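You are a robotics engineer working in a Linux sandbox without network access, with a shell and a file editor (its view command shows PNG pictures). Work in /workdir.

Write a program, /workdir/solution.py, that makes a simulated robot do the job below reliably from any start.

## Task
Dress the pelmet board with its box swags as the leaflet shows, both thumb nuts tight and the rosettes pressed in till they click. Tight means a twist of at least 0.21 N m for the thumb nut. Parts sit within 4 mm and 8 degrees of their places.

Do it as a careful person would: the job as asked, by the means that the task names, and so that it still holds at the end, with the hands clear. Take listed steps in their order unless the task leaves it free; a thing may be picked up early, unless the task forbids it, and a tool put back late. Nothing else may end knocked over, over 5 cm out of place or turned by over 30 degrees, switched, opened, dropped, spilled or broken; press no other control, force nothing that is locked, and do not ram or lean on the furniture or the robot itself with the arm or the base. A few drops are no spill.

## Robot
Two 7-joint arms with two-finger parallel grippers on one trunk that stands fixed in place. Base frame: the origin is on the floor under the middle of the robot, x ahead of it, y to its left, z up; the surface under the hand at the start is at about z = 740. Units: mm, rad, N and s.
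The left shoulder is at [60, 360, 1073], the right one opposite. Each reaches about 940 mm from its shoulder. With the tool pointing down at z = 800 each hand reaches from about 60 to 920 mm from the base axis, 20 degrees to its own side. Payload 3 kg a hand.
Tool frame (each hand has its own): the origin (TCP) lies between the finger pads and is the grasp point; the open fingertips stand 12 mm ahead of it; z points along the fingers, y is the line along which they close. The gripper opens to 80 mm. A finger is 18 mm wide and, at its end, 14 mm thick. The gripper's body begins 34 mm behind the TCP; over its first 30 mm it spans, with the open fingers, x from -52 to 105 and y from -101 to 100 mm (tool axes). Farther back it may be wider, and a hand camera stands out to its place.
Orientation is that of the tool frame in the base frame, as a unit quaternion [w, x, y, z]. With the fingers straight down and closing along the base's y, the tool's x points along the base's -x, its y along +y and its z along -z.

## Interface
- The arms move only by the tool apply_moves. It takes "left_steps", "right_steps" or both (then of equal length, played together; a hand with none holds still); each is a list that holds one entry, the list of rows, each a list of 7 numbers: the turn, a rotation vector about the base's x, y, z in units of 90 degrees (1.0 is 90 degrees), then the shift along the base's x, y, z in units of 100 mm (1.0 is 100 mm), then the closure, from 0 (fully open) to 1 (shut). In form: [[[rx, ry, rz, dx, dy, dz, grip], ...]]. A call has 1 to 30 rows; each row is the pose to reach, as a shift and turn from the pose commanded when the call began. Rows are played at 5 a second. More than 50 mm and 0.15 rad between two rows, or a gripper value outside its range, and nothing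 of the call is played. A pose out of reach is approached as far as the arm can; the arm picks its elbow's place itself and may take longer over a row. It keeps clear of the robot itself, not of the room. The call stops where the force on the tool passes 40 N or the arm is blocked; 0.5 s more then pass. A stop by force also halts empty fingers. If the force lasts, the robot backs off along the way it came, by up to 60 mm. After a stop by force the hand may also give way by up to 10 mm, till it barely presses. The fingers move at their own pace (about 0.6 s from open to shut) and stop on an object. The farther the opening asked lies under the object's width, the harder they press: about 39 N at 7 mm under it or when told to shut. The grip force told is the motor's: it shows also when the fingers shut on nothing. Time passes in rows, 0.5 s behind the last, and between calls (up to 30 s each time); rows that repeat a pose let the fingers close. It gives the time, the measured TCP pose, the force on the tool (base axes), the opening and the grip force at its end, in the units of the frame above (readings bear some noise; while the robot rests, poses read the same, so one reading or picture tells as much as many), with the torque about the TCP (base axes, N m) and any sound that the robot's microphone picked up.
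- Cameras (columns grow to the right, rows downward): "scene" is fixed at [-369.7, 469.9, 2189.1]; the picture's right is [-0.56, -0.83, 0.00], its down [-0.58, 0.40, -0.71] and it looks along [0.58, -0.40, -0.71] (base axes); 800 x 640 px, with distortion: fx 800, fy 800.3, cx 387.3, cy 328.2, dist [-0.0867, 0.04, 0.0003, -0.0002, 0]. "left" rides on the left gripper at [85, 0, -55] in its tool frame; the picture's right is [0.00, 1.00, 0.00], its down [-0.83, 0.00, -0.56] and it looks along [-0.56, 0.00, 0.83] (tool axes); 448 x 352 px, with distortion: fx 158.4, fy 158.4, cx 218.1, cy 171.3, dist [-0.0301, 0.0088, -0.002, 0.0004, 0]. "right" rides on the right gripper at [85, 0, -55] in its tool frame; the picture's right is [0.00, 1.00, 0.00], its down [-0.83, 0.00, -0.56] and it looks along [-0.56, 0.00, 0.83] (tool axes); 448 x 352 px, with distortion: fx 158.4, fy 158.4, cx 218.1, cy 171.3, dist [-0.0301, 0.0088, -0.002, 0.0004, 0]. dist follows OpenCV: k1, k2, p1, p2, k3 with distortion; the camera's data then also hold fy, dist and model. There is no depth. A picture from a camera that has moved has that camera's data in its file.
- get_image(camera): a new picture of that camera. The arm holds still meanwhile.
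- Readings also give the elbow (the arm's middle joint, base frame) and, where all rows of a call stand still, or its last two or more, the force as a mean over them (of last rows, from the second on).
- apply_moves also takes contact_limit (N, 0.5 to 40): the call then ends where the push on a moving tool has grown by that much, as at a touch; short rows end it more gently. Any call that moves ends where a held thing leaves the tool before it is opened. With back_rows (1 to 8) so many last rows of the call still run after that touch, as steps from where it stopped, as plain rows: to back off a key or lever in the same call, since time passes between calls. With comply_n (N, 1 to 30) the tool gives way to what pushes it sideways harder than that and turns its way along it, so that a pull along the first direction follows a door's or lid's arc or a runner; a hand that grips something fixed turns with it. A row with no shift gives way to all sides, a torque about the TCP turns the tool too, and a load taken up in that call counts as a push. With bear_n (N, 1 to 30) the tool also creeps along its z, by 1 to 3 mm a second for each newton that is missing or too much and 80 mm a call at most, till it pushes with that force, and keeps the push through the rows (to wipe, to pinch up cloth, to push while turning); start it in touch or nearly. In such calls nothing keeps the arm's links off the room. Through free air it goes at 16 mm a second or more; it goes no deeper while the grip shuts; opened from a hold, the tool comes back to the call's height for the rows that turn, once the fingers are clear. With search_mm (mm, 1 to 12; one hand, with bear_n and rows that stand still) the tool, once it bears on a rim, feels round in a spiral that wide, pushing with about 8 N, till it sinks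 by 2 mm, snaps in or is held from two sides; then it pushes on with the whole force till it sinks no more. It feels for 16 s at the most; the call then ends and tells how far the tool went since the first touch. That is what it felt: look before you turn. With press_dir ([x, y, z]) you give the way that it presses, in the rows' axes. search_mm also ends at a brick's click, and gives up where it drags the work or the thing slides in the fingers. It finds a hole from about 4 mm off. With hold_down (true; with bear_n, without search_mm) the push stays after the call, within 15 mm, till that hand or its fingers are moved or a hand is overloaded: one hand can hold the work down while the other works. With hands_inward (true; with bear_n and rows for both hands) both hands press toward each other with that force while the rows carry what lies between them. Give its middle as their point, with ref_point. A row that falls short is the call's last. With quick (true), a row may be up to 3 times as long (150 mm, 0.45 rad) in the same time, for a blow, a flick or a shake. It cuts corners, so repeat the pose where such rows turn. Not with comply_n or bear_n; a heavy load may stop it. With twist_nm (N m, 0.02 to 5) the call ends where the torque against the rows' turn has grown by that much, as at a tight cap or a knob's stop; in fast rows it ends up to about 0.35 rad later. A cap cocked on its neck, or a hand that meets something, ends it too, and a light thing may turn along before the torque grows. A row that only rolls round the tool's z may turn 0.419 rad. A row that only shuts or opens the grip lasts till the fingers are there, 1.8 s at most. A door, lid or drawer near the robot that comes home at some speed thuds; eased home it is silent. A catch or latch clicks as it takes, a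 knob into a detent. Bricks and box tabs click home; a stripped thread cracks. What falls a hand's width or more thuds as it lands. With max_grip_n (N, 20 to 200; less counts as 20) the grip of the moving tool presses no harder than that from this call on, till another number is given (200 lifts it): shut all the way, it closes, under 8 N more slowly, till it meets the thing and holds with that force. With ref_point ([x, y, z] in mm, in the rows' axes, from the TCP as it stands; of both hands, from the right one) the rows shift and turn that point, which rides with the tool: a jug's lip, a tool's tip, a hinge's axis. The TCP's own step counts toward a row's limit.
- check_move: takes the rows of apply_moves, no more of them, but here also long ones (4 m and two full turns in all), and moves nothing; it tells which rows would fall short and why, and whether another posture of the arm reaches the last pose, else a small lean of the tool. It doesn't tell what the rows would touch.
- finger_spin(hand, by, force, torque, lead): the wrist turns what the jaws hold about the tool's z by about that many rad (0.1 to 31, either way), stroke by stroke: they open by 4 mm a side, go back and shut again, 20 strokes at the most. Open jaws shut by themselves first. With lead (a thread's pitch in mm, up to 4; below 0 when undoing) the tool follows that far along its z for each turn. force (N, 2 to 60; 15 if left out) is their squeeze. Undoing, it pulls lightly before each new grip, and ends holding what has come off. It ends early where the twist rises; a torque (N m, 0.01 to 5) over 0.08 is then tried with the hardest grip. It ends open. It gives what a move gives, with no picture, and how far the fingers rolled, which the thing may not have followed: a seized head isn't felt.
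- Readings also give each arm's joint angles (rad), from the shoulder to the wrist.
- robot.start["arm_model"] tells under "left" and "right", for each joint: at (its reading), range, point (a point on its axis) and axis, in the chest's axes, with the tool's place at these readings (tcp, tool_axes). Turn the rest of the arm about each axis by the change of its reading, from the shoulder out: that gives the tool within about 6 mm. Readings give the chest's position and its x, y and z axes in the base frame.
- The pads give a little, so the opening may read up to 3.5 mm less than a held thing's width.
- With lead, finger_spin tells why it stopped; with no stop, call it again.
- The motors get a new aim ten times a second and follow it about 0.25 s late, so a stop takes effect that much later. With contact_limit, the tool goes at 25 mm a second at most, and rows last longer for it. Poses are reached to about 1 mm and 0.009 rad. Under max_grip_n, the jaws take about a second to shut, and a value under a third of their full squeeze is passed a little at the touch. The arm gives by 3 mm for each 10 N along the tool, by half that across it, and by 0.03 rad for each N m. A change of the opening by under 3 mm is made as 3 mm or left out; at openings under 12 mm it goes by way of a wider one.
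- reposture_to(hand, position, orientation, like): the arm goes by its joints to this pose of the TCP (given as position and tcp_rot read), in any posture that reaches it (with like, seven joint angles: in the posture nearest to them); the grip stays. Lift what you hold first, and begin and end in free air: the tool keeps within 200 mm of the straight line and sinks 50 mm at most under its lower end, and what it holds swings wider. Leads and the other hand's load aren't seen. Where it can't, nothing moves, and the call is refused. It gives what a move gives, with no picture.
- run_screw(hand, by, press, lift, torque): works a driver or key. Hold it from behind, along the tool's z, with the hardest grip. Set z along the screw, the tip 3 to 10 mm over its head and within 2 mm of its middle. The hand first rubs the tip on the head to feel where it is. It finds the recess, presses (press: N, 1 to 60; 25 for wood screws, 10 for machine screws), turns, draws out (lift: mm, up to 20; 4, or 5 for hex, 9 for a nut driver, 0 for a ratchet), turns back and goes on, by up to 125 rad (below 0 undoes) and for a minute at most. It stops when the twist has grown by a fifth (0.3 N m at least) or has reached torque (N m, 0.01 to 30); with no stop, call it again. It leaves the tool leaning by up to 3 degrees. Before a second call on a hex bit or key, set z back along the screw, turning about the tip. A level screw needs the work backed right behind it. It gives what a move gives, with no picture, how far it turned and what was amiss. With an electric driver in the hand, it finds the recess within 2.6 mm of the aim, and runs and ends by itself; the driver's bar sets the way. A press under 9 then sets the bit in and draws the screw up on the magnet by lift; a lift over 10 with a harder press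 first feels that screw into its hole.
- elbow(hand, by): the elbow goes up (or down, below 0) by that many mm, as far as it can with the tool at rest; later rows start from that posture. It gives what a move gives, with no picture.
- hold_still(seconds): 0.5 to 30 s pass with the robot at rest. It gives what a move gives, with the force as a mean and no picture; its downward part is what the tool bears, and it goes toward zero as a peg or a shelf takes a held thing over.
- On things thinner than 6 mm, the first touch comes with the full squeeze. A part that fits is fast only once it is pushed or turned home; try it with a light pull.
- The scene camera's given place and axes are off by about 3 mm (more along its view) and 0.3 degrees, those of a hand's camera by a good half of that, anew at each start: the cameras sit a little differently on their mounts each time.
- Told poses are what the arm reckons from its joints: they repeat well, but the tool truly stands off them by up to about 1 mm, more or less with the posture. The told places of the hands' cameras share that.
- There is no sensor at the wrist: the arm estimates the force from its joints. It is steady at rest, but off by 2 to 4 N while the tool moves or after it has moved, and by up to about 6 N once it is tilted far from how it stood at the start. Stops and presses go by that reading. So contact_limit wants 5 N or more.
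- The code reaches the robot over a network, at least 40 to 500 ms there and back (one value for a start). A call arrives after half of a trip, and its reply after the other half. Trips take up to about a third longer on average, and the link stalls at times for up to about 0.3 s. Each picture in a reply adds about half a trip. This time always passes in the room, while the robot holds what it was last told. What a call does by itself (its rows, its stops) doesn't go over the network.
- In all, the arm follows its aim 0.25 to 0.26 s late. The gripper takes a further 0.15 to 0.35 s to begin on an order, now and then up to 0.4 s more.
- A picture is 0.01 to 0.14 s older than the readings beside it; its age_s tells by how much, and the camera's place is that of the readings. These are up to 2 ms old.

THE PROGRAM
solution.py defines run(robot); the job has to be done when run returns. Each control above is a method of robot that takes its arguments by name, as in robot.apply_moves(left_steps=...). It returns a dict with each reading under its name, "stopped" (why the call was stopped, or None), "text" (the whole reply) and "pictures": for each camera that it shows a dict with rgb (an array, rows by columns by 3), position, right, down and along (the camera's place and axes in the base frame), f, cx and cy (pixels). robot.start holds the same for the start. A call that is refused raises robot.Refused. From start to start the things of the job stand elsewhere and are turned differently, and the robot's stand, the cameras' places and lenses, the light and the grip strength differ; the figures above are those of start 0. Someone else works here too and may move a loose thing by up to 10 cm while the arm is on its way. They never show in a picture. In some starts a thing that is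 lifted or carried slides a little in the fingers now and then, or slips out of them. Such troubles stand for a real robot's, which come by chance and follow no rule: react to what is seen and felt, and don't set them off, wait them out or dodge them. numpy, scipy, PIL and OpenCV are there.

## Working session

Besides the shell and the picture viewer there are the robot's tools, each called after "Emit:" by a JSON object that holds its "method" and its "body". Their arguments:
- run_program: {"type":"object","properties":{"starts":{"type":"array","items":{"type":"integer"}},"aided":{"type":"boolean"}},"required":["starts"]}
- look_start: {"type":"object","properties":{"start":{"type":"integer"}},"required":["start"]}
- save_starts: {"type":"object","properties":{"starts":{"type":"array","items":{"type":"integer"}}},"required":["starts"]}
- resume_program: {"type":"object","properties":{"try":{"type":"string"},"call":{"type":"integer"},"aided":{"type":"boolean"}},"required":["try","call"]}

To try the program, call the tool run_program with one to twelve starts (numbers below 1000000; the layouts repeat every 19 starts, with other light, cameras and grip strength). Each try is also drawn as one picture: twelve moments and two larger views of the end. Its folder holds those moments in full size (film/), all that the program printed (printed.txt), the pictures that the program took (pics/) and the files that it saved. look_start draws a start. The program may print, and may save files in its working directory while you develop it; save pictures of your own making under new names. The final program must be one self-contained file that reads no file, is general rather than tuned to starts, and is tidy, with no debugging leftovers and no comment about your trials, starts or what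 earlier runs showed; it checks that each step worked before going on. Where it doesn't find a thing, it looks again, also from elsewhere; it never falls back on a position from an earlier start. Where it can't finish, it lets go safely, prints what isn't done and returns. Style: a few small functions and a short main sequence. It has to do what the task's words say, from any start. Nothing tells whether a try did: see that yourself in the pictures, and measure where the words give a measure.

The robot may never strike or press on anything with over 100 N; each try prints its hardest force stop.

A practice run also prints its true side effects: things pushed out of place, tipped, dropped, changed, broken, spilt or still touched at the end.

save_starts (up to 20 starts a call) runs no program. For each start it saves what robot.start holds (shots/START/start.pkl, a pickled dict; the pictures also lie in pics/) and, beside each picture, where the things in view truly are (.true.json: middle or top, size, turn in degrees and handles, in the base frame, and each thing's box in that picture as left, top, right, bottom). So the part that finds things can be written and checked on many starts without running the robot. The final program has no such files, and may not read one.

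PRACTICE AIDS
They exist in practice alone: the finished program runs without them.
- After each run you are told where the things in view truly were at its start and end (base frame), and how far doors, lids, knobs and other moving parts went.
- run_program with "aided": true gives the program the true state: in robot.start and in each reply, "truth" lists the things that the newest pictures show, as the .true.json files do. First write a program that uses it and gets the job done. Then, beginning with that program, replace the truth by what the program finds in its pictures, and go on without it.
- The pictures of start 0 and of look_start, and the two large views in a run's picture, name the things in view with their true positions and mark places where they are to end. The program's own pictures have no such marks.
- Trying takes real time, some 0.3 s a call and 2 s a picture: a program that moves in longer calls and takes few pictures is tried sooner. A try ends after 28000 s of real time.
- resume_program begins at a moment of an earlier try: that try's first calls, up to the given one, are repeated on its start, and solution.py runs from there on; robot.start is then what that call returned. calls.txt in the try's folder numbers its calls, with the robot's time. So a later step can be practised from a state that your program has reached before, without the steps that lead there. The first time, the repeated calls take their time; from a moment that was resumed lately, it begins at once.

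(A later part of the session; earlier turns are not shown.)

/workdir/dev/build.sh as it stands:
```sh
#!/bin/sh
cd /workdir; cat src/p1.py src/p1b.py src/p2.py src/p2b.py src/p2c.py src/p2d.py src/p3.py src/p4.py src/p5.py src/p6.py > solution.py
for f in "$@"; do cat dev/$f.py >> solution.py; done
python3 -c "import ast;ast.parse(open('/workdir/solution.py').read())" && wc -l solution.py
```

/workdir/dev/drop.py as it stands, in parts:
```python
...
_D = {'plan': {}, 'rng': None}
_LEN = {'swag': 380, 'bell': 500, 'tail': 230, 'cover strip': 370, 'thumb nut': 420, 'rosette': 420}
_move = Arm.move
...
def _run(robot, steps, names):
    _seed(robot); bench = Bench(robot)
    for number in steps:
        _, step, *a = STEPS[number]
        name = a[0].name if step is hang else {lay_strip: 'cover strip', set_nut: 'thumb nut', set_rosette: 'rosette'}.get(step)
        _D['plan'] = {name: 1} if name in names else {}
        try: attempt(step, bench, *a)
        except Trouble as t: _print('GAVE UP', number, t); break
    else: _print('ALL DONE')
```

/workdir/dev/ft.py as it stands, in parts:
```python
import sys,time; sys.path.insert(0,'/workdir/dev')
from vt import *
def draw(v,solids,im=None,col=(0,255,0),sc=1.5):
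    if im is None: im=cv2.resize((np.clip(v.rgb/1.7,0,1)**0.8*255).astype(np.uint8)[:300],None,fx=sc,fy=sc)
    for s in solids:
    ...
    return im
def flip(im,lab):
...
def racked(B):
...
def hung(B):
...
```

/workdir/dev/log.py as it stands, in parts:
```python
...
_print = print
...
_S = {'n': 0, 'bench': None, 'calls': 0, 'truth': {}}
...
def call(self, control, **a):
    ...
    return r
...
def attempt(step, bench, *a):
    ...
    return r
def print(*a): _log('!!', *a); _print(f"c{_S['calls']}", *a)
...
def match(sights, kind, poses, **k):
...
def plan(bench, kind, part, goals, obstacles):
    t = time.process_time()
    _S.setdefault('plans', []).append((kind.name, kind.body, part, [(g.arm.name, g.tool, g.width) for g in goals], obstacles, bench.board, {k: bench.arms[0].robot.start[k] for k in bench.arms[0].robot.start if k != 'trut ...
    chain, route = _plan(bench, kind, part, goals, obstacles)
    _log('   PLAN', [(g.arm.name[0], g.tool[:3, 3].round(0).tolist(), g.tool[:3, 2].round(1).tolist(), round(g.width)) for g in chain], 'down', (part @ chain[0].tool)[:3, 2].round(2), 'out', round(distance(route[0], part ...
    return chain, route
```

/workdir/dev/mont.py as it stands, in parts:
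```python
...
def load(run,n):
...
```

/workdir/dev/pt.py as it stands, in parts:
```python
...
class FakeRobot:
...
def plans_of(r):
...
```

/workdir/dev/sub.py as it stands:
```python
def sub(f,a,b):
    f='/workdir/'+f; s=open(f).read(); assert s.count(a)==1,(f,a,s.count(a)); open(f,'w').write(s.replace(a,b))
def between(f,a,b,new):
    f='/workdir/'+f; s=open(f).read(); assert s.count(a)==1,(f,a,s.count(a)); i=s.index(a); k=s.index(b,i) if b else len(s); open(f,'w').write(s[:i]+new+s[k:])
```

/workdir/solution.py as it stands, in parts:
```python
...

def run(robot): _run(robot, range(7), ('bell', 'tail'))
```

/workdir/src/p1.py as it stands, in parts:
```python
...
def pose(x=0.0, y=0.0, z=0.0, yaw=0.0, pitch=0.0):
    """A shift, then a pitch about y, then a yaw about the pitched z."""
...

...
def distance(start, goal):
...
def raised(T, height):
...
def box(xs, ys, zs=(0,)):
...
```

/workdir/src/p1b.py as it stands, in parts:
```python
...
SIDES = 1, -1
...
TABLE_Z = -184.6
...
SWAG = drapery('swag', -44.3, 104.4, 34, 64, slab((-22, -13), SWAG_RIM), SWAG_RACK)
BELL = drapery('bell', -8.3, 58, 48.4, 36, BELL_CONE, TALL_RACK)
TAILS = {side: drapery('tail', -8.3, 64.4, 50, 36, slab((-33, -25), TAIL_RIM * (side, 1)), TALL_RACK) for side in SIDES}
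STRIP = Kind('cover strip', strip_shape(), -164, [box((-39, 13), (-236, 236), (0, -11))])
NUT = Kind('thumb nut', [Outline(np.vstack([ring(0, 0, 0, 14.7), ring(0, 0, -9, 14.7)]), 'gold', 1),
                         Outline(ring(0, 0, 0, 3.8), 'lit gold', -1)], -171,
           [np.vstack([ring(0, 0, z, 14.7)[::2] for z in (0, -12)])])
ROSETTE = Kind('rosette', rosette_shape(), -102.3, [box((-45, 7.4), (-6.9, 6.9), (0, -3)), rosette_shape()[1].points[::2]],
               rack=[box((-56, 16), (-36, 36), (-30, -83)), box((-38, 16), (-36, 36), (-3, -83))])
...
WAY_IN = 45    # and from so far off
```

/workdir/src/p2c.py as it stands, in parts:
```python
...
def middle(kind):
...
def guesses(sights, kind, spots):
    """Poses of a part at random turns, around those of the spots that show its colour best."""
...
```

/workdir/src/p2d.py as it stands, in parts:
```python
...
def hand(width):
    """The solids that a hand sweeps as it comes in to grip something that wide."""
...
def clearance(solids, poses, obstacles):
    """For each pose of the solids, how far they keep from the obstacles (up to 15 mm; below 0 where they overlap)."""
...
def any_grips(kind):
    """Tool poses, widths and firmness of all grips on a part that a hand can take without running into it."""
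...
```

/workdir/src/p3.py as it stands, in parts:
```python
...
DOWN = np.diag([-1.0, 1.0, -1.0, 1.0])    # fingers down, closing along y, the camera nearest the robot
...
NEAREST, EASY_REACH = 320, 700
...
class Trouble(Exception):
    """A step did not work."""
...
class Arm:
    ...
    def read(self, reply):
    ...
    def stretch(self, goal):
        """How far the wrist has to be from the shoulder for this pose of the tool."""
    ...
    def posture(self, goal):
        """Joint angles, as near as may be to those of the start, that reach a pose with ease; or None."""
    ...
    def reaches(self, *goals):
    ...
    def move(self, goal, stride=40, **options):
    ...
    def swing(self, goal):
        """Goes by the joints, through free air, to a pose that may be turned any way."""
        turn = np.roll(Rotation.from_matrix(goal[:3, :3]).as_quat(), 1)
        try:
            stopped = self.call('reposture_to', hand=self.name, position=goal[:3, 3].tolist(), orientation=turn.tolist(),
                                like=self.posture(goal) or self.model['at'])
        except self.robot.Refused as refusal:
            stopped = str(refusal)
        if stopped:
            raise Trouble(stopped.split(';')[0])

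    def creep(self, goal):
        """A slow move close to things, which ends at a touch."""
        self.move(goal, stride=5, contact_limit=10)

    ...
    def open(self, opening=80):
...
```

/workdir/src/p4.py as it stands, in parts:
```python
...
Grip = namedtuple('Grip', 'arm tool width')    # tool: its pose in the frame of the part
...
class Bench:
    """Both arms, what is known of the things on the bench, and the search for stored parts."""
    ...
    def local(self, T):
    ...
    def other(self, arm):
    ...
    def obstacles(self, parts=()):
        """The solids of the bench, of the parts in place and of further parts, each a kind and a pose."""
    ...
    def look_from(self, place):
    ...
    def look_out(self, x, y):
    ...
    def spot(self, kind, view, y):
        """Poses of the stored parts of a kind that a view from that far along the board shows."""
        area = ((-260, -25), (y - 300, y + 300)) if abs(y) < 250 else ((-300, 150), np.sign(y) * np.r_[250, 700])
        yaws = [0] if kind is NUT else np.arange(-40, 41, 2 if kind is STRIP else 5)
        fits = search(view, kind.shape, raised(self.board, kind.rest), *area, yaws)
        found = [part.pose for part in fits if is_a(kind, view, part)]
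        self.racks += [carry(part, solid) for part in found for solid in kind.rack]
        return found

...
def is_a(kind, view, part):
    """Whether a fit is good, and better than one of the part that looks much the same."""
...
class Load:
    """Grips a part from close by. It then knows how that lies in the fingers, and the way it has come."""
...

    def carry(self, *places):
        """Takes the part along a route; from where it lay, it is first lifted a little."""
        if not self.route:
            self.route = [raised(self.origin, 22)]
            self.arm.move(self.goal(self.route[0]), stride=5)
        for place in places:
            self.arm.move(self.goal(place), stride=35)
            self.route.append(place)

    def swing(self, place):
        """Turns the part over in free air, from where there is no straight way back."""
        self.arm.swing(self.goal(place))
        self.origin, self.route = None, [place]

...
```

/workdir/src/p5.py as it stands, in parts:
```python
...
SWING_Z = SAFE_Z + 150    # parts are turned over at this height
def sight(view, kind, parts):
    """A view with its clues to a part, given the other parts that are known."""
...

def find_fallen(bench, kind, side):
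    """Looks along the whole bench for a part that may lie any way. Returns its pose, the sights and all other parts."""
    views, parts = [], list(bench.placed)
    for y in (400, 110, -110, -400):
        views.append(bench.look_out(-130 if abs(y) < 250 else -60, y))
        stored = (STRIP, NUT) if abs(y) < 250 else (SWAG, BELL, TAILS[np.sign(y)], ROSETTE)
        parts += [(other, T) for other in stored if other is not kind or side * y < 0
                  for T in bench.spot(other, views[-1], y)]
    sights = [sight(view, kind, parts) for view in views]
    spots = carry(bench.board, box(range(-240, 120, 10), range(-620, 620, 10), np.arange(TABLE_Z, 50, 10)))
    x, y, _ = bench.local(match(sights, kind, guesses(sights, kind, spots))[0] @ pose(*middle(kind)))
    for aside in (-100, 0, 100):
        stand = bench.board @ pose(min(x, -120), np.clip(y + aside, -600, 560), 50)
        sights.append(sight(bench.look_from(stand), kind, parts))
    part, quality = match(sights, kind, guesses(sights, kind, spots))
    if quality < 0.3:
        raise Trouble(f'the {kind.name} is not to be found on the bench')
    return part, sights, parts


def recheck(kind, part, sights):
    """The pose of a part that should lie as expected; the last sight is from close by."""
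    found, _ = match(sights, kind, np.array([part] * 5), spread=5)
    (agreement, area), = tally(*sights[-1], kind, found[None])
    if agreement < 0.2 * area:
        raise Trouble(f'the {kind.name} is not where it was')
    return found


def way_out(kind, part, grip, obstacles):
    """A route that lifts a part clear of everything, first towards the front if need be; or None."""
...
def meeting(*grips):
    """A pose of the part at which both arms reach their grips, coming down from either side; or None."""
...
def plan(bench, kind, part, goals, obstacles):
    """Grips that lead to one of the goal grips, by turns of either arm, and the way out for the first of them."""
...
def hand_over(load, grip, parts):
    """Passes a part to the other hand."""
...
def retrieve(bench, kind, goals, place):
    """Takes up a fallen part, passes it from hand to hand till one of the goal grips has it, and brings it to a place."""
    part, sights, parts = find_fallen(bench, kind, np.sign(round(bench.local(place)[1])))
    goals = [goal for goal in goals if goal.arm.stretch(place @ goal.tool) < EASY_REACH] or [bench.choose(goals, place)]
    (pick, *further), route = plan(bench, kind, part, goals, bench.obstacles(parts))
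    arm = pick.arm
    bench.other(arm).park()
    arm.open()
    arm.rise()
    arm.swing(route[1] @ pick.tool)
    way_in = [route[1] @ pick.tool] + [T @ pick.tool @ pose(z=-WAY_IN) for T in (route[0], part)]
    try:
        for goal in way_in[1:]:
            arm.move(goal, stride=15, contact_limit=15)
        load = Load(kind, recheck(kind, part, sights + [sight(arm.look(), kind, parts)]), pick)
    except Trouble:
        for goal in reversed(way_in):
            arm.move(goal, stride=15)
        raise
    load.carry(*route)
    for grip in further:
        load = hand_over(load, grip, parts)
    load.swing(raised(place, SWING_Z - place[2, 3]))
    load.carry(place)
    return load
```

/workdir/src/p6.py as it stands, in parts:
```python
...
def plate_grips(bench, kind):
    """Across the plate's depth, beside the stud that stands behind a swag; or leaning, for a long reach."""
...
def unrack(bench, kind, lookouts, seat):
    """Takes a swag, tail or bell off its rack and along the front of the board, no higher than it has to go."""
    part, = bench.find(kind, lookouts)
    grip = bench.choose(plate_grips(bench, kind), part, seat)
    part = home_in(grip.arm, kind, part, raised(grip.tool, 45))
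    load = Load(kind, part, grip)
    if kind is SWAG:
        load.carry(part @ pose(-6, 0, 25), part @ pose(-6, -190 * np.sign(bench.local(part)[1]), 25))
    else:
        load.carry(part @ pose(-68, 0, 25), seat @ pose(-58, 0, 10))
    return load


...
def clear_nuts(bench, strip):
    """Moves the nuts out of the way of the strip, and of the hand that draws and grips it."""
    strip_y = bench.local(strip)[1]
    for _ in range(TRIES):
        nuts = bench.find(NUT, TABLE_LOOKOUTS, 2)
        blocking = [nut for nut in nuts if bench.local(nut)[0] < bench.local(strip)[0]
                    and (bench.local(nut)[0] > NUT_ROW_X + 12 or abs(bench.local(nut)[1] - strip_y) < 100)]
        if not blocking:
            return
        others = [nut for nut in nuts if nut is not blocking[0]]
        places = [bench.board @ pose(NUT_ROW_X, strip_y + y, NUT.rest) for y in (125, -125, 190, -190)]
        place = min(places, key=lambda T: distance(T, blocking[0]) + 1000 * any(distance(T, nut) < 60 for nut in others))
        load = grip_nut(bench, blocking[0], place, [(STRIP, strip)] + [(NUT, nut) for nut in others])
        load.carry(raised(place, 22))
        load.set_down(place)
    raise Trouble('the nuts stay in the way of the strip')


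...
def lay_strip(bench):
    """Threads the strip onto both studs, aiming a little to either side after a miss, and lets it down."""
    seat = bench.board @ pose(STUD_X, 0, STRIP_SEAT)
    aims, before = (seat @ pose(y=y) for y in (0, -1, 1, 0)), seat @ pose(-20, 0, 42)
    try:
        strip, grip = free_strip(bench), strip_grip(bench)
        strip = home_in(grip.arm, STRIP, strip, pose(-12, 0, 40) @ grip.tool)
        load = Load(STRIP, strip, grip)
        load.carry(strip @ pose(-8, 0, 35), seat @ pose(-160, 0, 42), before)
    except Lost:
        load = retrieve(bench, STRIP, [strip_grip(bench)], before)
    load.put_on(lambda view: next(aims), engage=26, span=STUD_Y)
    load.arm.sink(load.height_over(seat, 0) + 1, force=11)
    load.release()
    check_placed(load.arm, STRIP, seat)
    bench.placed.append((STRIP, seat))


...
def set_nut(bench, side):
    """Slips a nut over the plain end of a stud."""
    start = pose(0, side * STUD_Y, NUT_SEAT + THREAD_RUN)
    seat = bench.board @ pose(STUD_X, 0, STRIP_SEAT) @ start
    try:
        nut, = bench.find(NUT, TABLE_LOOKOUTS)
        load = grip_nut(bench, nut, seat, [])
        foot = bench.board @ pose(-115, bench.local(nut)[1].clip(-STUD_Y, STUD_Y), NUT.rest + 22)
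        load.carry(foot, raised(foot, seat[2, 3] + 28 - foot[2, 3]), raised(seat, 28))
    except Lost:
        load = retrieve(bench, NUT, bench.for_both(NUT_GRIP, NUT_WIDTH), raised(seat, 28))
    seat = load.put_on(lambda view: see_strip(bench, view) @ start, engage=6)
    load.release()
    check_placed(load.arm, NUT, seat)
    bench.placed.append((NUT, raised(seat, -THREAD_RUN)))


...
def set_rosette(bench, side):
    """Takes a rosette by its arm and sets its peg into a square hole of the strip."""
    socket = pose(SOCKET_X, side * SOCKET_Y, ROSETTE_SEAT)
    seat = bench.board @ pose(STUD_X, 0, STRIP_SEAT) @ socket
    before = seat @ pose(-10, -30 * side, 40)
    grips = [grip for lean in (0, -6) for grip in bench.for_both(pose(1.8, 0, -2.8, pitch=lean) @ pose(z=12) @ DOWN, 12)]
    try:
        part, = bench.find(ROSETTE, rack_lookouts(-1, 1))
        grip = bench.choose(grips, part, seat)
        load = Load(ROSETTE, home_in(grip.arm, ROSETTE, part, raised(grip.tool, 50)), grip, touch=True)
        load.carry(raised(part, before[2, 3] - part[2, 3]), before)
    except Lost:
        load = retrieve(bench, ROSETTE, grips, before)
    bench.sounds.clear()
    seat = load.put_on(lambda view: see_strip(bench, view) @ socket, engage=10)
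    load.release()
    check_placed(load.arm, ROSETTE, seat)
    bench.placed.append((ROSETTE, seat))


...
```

View /workdir/view/a.png

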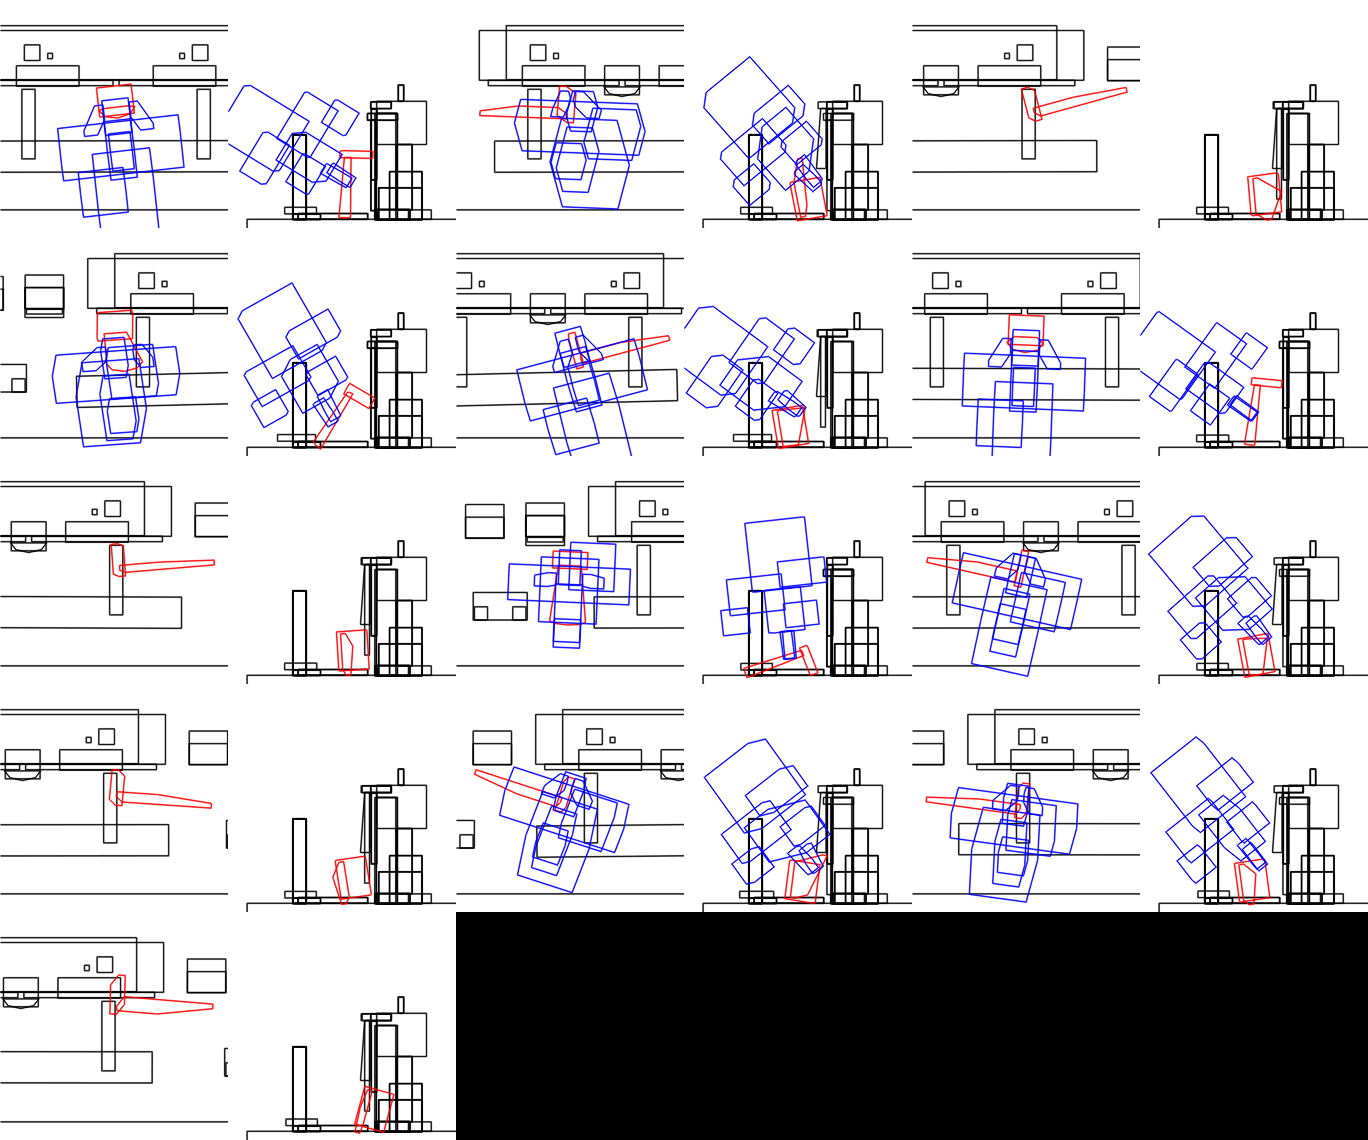

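```bash
cd /workdir; python3 - <<'E'
import sys; sys.path.insert(0,'dev')
from sub import *
between('src/p5.py','def way_out(','def meeting(','''def way_out(bench, kind, part, grip, obstacles):
    """A route that draws a part out of its corner and lifts it clear of everything; or None."""
    def room(out):
        way = np.array([pose(*out * share) @ part for share in (0.2, 0.5, 0.75)] +
                       [pose(*out + (0, 0, z)) @ part for z in range(0, 250, 25)])
        return min(clearance(kind.body, way, obstacles).min() + 6, clearance(hand(grip.width), way @ grip.tool, obstacles).min())

    outs = np.array([(0, 0, 30), (-20, 0, 30), (-45, 0, 15), (-45, 0, 40), (-90, 0, 30), (-45, 45, 25), (-45, -45, 25)])
    for out in outs @ bench.board[:3, :3].T:
        route = [pose(*out) @ part, pose(*out[:2], SWING_Z - (part @ grip.tool)[2, 3]) @ part]
        if room(out) > 1 and grip.arm.reaches(*np.array(route) @ grip.tool):
            return route


''')
between('src/p5.py','def plan(','def hand_over(','''def plan(bench, kind, part, goals, obstacles):
    """Grips that lead to one of the goal grips, by turns of either arm, and the way out for the first of them."""
    def room(beside):
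        return clearance(hand(widths), tools, [carry(beside.tool, solid) for solid in hand(beside.width)])

    def best(arm, merits, count):
        return [Grip(arm, tools[i], widths[i]) for i in np.argsort(-merits)[:count] if merits[i] > 0]

    def chains(margin):
        yield from ([goal] for goal in goals if clearance(hand(goal.width), (part @ goal.tool)[None], obstacles) > 1)
        picks = (free > margin) * (upright > 0.3) * (free.clip(0, 10) + 10 * upright + 6 * firm)
        for goal in goals:
            yield from ([pick, goal] for pick in best(bench.other(goal.arm), picks * (room(goal) > 6), 12))
        for goal in goals[:2]:
            for pick in best(goal.arm, picks, 12):
                between = (np.minimum(room(goal), room(pick)) - 6) * firm * (widths + 20)
                yield from ([pick, grip, goal] for grip in best(bench.other(goal.arm), between, 6))

    tools, widths, firm = any_grips(kind)
    free, upright = clearance(hand(widths), part @ tools, obstacles), -(part @ tools)[:, 2, 2]
    for margin in (5, 1):
        for chain in chains(margin):
            if chain[0].arm.reaches(part @ chain[0].tool) and all(meeting(*pair) is not None for pair in zip(chain, chain[1:])):
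                if route := way_out(bench, kind, part, chain[0], obstacles):
                    return chain, route
    raise Trouble(f'the {kind.name} lies out of reach')


''')
E
cat > dev/t2.py <<'E'
from pt import *
D,B,start=pickle.load(open('set1.pkl','rb'))
b=Bench(FakeRobot(start)); b.board=B; R=racked(B); H=hung(B)
cases=[]
for r,name,L,S in D:
    kind=R[name][0]; part=B@L
    parts=[H['swagL'],H['swagR'],(STRIP,B@S)]+{'bell':[R['tailL'],R['tailR']],'tailL':[H['bell'],R['tailR']],'tailR':[H['bell'],H['tailL']]}[name]
    b.racks=[carry(T,s) for k,T in R.values() for s in k.rack]
    place=H[name][1]@pose(-42,0,26); goals=[g for g in plate_grips(b,kind) if g.arm.stretch(place@g.tool)<EASY_REACH]
    cases.append((r,b,kind,part,goals,b.obstacles(parts)))
for r,i in (('046_start0',0),('046_start1',0),('046_start1',-1)): cases.append((r,*plans_of(r)[i]))
for r,b,kind,part,goals,obst in cases:
    t=time.time()
    try:
        chain,route=plan(b,kind,part,goals,obst)
        s=str([(g.arm.name[0], g.tool[:3, 3].round(0).tolist(), round(g.width)) for g in chain])+str((inv(b.board)@part@chain[0].tool)[:3,2].round(1))+str((b.local(route[0])-b.local(part)).round(0))
    except Trouble as e: s='NONE'
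    print(r,kind.name,carry(inv(b.board)@part,middle(kind))[0].round(0),s,'%.1fs'%(time.time()-t))
E
cd dev; python3 --version; python3 t2.py
```

```text
Python 3.13.15
040_start0 bell [ -49.    0. -127.] [('r', [-29.0, 0.0, -6.0], 58), ('l', [-32.0, 0.0, -104.0], 60), ('r', [-13.0, 0.0, 5.0], 48)][ 0.5  0.  -0.9][-0.  0. 30.] 1.7s
040_start0 tail [ -50.  165. -131.] [('r', [-1.0, 32.0, -5.0], 12), ('l', [-29.0, -20.0, -86.0], 8), ('r', [-14.0, 0.0, 5.0], 50)][ 0.7  0.2 -0.7][ 0.  0. 30.] 1.7s
040_start0 tail [ -33. -223. -154.] NONE 1.0s
040_start1 bell [ -68.  185. -141.] [('r', [-32.0, 0.0, -47.0], 44), ('l', [-32.0, 0.0, -104.0], 60), ('r', [-13.0, 0.0, 5.0], 48)][ 0.5 -0.1 -0.9][-20.   0.  30.] 1.6s
040_start1 tail [ -64. -120. -149.] [('r', [3.0, -26.0, -5.0], 12), ('l', [-29.0, -20.0, -137.0], 8), ('r', [-14.0, 0.0, 5.0], 50)][ 0.4  0.1 -0.9][-0.  0. 30.] 1.4s
040_start2 bell [ -56.   -2. -127.] [('r', [-29.0, 0.0, -6.0], 58), ('l', [-32.0, 0.0, -104.0], 60), ('r', [-13.0, 0.0, 5.0], 48)][ 0.4 -0.  -0.9][-0.  0. 30.] 1.7s
040_start2 tail [ -46. -224. -154.] NONE 1.0s
040_start5 bell [-100.  271. -177.] NONE 9.6s
040_start5 tail [ -50.  106. -151.] [('r', [-1.0, 32.0, -5.0], 12), ('l', [-29.0, -20.0, -86.0], 8), ('r', [-14.0, 0.0, 5.0], 50)][ 0.6 -0.1 -0.8][-0.  0. 30.] 1.5s
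040_start5 tail [ -57. -231. -155.] NONE 1.8s
040_start6 tail [ -40.  261. -143.] [('r', [-2.0, 31.0, -5.0], 12), ('l', [-29.0, -20.0, -86.0], 8), ('r', [-14.0, 0.0, 5.0], 50)][ 0.6 -0.1 -0.8][ 0.  0. 30.] 1.5s
040_start13 tail [ -64.  222. -155.] [('r', [3.0, 26.0, -5.0], 12), ('l', [-29.0, -20.0, -86.0], 8), ('r', [-14.0, 0.0, 5.0], 50)][ 0.6 -0.2 -0.8][-0.  0. 30.] 1.4s
040_start13 tail [ -23. -235. -163.] NONE 0.9s
046_start0 bell [ -52.   -9. -171.] NONE 11.8s
046_start1 bell [ -72.  195. -136.] [('r', [-32.0, 0.0, -47.0], 44), ('l', [-32.0, 0.0, -104.0], 60), ('r', [-13.0, 0.0, 5.0], 48)][ 0.5 -0.2 -0.8][ 0.  0. 30.] 1.5s
046_start1 tail [-54.  87. -97.] NONE 1.6s
```

```bash
cd /workdir/dev; cat > t3.py <<'E'
exec(open('t2.py').read().split('for r,b,kind,part,goals,obst in cases')[0])
for r,b,kind,part,goals,obst in [cases[7],cases[-3],cases[-1]]:
    tools,widths,firm=any_grips(kind)
    free,up=clearance(hand(widths),part@tools,obst),-(part@tools)[:,2,2]
    print(r,kind.name,'part',clearance(kind.body,part[None],obst),[round(float(clearance(kind.body,part[None],[o])[0])) for o in obst])
    for k in np.flatnonzero((free>1)&(up>0.3))[:12]:
        g=Grip(b.arms[0],tools[k],widths[k])
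        print('   ',tools[k][:3,3].round(0),widths[k].round(0),free[k].round(1),(inv(b.board)@part@tools[k])[:3,2].round(2),[way_out(b,kind,part,Grip(a,tools[k],widths[k]),obst) is not None for a in b.arms],[a.reaches(part@tools[k]) for a in b.arms],[clearance(hand(G.width),G.tool[None],[carry(g.tool,s) for s in hand(g.width)])[0].round(0) for G in goals])
E
python3 t3.py
```

```text
040_start5 bell part [-3.55] [-4, 15, 15, 15, 15, 15, 15, 15, 15, 15, 15, 15, 15, 15, 15, 15, 15, 15, 15, 15, 15, 15, 15, 15, 15, 15, 15, 15, 15, 15, 15, 15, 15, 15]
    [-32.   0. -32.] 44.0 2.1 [ 0.11 -0.01 -0.99] [False, True] [True, True] [np.float64(-19.0), np.float64(-15.0), np.float64(-15.0)]
    [-39.   0. -31.] 44.0 2.9 [ 0.11 -0.01 -0.99] [False, True] [True, True] [np.float64(-14.0), np.float64(-15.0), np.float64(-15.0)]
    [-36.   0.  -6.] 58.0 2.2 [ 0.36 -0.02 -0.93] [False, False] [True, True] [np.float64(-9.0), np.float64(-11.0), np.float64(-11.0)]
046_start0 bell part [-6.33] [-2, 15, -6, 15, 15, 15, 15, 15, 15, 15, 15, 15, 15, 15, 15, 15, 15, 15, 15, 15, 15, 15, 15, 15, 15, 15, 15, 15, 15, 15, 15, 15, 15, 15, 15, 0, 0, 0, 0, 15, 15, 1, 1, 0, 0, 15, 15, 15, 15, 15, 15, 15, 15]
    [-39.   0. -75.] 52.0 2.2 [ 0.42 -0.1  -0.9 ] [False, False] [True, True] [np.float64(15.0), np.float64(15.0), np.float64(15.0)]
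    [-32.   0. -75.] 52.0 2.3 [ 0.18 -0.04 -0.98] [False, False] [True, True] [np.float64(5.0), np.float64(15.0), np.float64(15.0)]
    [-39.   0. -73.] 52.0 3.6 [ 0.18 -0.04 -0.98] [False, False] [True, True] [np.float64(5.0), np.float64(15.0), np.float64(15.0)]
    [-39.   0. -61.] 48.0 2.2 [ 0.42 -0.1  -0.9 ] [False, False] [True, True] [np.float64(15.0), np.float64(15.0), np.float64(15.0)]
046_start1 tail part [-3.] [-3, 9, 6, 15, 15, 15, 15, 15, 15, 15, 15, 15, 15, 15, 15, 15, 15, 15, 15, 15, 15, 15, 15, 15, 15, 15, 15, 15, 15, 15, 15, 15, 15, 15, 15, 15, 15, 15, 15, 15, 15, 15, 15, 15, 15, 15, 15, 15, 15, 15, 15, 15, 15, 15, 15, 15, 15, 15, 15, 15, 15, 15, 15, 15, 15, 15, 15, 15, 15, 15, 15, 15, 15, 1, 15, 15, 15, 15, 15, 1, 15, 15, 15, 15, 15, 15, 15, 15, 15, 15, 15, 15, 15, 15, 15, 15, 15, 15, 15, 15, 15, 15]
```

```bash
cd /workdir; python3 - <<'E'
import sys; sys.path.insert(0,'dev')
from sub import *
between('src/p5.py','def way_out(','def meeting(','''def way_out(bench, kind, part, grip, obstacles):
    """A route that draws a part out of its corner and lifts it clear of everything; or None."""
    tool = part @ grip.tool
    outs = np.array([(0, 0, 10), (-25, 0, 10), (-50, 0, 0), (-50, 0, 25), (-90, 0, 15), (-45, 45, 10), (-45, -45, 10)])
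    for back, out in product((20, 8), outs @ bench.board[:3, :3].T):
        first = pose(*-back * tool[:3, 2]) @ part
        route = [first, pose(*out) @ first, pose(*out[:2], SWING_Z - tool[2, 3]) @ first]
        way = np.array([pose(*out * share) @ first for share in (0, 0.3, 0.6)] + [raised(route[1], z) for z in range(0, 250, 25)])
        if (clearance(kind.body, way, obstacles).min() > -5 and clearance(hand(grip.width), way @ grip.tool, obstacles).min() > 1
                and grip.arm.reaches(*np.array(route) @ grip.tool)):
            return route


''')
sub('src/p5.py','for goal in goals[:2]:','for goal in goals:')
between('src/p4.py','    def carry(self, *places):','    def swing(self, place):','''    def carry(self, *places):
        """Takes the part along a route, the first leg slowly."""
        for place in places:
            self.arm.move(self.goal(place), stride=35 if self.route else 5)
            self.route.append(place)

''')
between('src/p5.py','def find_fallen(','def recheck(','''def find_fallen(bench, kind, side):
    """Looks along the whole bench for a part that may lie any way. Returns its pose, the sights and all other parts."""
    views, parts = [], list(bench.placed)
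    for y in (400, 110, -110, -400):
        views.append(bench.look_out(-130 if abs(y) < 250 else -60, y))
        stored = (STRIP, NUT) if abs(y) < 250 else (SWAG, BELL, TAILS[np.sign(y)], ROSETTE)
        parts += [(other, T) for other in stored if other is not kind or side * y < 0
                  for T in bench.spot(other, views[-1], y)]
    sights = [sight(view, kind, parts) for view in views]
    spots = carry(bench.board, box(range(-240, 120, 10), range(-620, 620, 10), np.arange(TABLE_Z, 50, 10)))
    x, y, _ = bench.local(match(sights, kind, guesses(sights, kind, spots))[0] @ pose(*middle(kind)))
    for stand in pose(min(x, -120), y, 50), pose(min(x, -70), y + 20, 110, yaw=-90), pose(min(x, -70), y - 20, 110, yaw=90):
        with suppress(Trouble):
            sights.append(sight(bench.look_from(bench.board @ stand), kind, parts))
    part, quality = match(sights, kind, guesses(sights, kind, spots))
    if quality < 0.25:
        raise Trouble(f'the {kind.name} is not to be found on the bench')
    return part, sights, parts


''')
sub('src/p5.py',"""    arm.swing(route[1] @ pick.tool)
    way_in = [route[1] @ pick.tool] + [T @ pick.tool @ pose(z=-WAY_IN) for T in (route[0], part)]
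""","""    way_in = [route[2] @ pick.tool] + [T @ pick.tool @ pose(z=-WAY_IN) for T in (route[1], part)]
    arm.swing(way_in[0])
""")
sub('src/p4.py',"""        found = [part.pose for part in fits if is_a(kind, view, part)]
""","""        found = [part.pose for part in fits if is_a(kind, view, part)][:1 if kind is STRIP else 2]
""")
between('src/p3.py',"        try:\n            stopped = self.call('reposture_to'","    def creep(",'''        with suppress(self.robot.Refused):
            if stopped := self.call('reposture_to', hand=self.name, position=goal[:3, 3].tolist(), orientation=turn.tolist(),
                                    like=self.posture(goal) or self.model['at']):
                raise Trouble(stopped.split(';')[0])
            return
        self.move(goal)

''')
sub('src/p6.py',"""        load.carry(part @ pose(-6, 0, 25), part @ pose(-6, -190 * np.sign(bench.local(part)[1]), 25))
    else:
        load.carry(part @ pose(-68, 0, 25), seat @ pose(-58, 0, 10))
""","""        route = [part @ pose(-6, 0, 25), part @ pose(-6, -190 * side, 25)]
    elif kind is BELL:
        route = [part @ pose(-80, 0, 25), seat @ pose(-70, 0, 10)]
    else:
        route = [part @ pose(-42, 0, 25), part @ pose(-80, -20 * side, 25, yaw=-25 * side), seat @ pose(-70, 0, 10, yaw=-25 * side)]
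    load.carry(raised(part, 22), *route)
""")
sub('src/p6.py',"    load = Load(kind, part, grip)\n    if kind is SWAG","    load, side = Load(kind, part, grip), np.sign(bench.local(part)[1])\n    if kind is SWAG")
sub('src/p6.py',"load.carry(raised(place, 22))","load.carry(raised(load.origin, 22), raised(place, 22))")
sub('src/p6.py',"load.carry(strip @ pose(-8, 0, 35)","load.carry(raised(strip, 22), strip @ pose(-8, 0, 35)")
sub('src/p6.py',"load.carry(foot, raised","load.carry(raised(load.origin, 22), foot, raised")
sub('src/p6.py',"load.carry(raised(part, before[2, 3]","load.carry(raised(part, 22), raised(part, before[2, 3]")
sub('dev/log.py',"'out', round(distance(route[0], part))","'out', (_S['bench'].local(route[1]) - _S['bench'].local(part)).round(0)")
sub('dev/t2.py',"b.local(route[0])","b.local(route[1])")
E
cd dev; python3 t2.py; python3 -c "
from pt import *
print(carry(pose(yaw=-25),[(0,-1,0)]), DOWN[:3,0], (pose(yaw=-90)@DOWN)[:3,0])"
```

```text
040_start0 bell [ -49.    0. -127.] [('r', [-29.0, 0.0, -6.0], 58), ('l', [-32.0, 0.0, -104.0], 60), ('r', [-13.0, 0.0, 5.0], 48)][ 0.5  0.  -0.9][-10.  -1.  28.] 1.4s
040_start0 tail [ -50.  165. -131.] [('r', [-1.0, 32.0, -5.0], 12), ('l', [-29.0, -20.0, -86.0], 8), ('r', [-14.0, 0.0, 5.0], 50)][ 0.7  0.2 -0.7][-13.  -4.  25.] 1.5s
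040_start0 tail [ -33. -223. -154.] NONE 0.9s
040_start1 bell [ -68.  185. -141.] [('r', [-32.0, 0.0, -47.0], 44), ('l', [-32.0, 0.0, -104.0], 60), ('r', [-13.0, 0.0, 5.0], 48)][ 0.5 -0.1 -0.9][-10.   2.  27.] 1.4s
040_start1 tail [ -64. -120. -149.] [('r', [3.0, -26.0, -5.0], 12), ('l', [-29.0, -20.0, -137.0], 8), ('r', [-14.0, 0.0, 5.0], 50)][ 0.4  0.1 -0.9][-8. -2. 28.] 1.2s
040_start2 bell [ -56.   -2. -127.] [('r', [-29.0, 0.0, -6.0], 58), ('l', [-32.0, 0.0, -104.0], 60), ('r', [-13.0, 0.0, 5.0], 48)][ 0.4 -0.  -0.9][-8.  0. 28.] 1.4s
040_start2 tail [ -46. -224. -154.] NONE 0.9s
040_start5 bell [-100.  271. -177.] [('r', [-36.0, 0.0, -6.0], 58), ('l', [-32.0, 0.0, -104.0], 60), ('r', [-13.0, 0.0, 5.0], 48)][ 0.4 -0.  -0.9][-7.  0. 29.] 5.7s
040_start5 tail [ -50.  106. -151.] [('r', [-1.0, 32.0, -5.0], 12), ('l', [-29.0, -20.0, -86.0], 8), ('r', [-14.0, 0.0, 5.0], 50)][ 0.6 -0.1 -0.8][-13.   3.  25.] 1.4s
040_start5 tail [ -57. -231. -155.] NONE 1.7s
040_start6 tail [ -40.  261. -143.] [('r', [-2.0, 31.0, -5.0], 12), ('l', [-29.0, -20.0, -86.0], 8), ('r', [-14.0, 0.0, 5.0], 50)][ 0.6 -0.1 -0.8][-12.   2.  26.] 1.6s
040_start13 tail [ -64.  222. -155.] [('r', [3.0, 26.0, -5.0], 12), ('l', [-29.0, -20.0, -86.0], 8), ('r', [-14.0, 0.0, 5.0], 50)][ 0.6 -0.2 -0.8][-12.   3.  26.] 1.4s
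040_start13 tail [ -23. -235. -163.] NONE 0.9s
046_start0 bell [ -52.   -9. -171.] [('l', [-32.0, 0.0, -75.0], 52), ('r', [-9.0, 0.0, 6.0], 58)][ 0.2 -0.  -1. ][-54.   1.  20.] 1.8s
046_start1 bell [ -72.  195. -136.] [('r', [-32.0, 0.0, -47.0], 44), ('l', [-32.0, 0.0, -104.0], 60), ('r', [-13.0, 0.0, 5.0], 48)][ 0.5 -0.2 -0.8][-11.   5.  26.] 1.5s
046_start1 tail [-54.  87. -97.] NONE 1.6s
[[-0.42 -0.91  0.  ]] [-1.  0.  0.] [-0.  1.  0.]
```

```bash
cd /workdir; python3 - <<'E'
import sys; sys.path.insert(0,'dev')
from sub import *
sub('src/p5.py',"""    for stand in pose(min(x, -120), y, 50), pose(min(x, -70), y + 20, 110, yaw=-90), pose(min(x, -70), y - 20, 110, yaw=90):
""","""    for stand in [pose(min(x, -120), y, 50)] + [pose(min(x, -50), y + 30 * side, 110, yaw=-60 * side) for side in SIDES]:
""")
E
cat > dev/x24.py <<'E'

TRIES = 2
def run(robot): _run(robot, range(7), ('bell', 'tail'))
E
python3 - <<'E'
import sys; sys.path.insert(0,'/workdir/dev')
from sub import *
sub('dev/drop.py',"""    for number in steps:
""","""    global TRIES
    TRIES = 4
    for number in steps:
""")
sub('dev/drop.py',"""        try: attempt(step, bench, *a)
        except Trouble as t: _print('GAVE UP', number, t); break
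    else: _print('ALL DONE')
""","""        try: attempt(step, bench, *a)
        except Trouble as t: _print('GAVE UP', number, t); break
    else: _print('ALL DONE')
_retrieve = retrieve
class Hopeless(Exception): pass
def retrieve(bench, kind, *a):
    _D['n'] = _D.get('n', 0) + 1 if _D.get('kind') is kind else 1
    _D['kind'] = kind
    if _D['n'] > 3: raise Trouble('enough')
    return _retrieve(bench, kind, *a)
""")
sub('dev/drop.py',"""    global TRIES
    TRIES = 4
""","")
sub('dev/drop.py',"class Hopeless(Exception): pass\n","class Enough(Exception): pass\n")
sub('dev/drop.py',"raise Trouble('enough')","raise Enough('enough')")
sub('dev/drop.py',"except Trouble as t: _print('GAVE","except (Trouble, Enough) as t: _print('GAVE")
sub('dev/drop.py',"'bell': 500, 'tail': 230","'bell': 530, 'tail': 250")
open('/workdir/dev/x24.py','w').write("\ndef run(robot): _run(robot, range(7), ('bell', 'tail'))\n")
E
dev/build.sh log drop x24
```

```text
1404 solution.py
```

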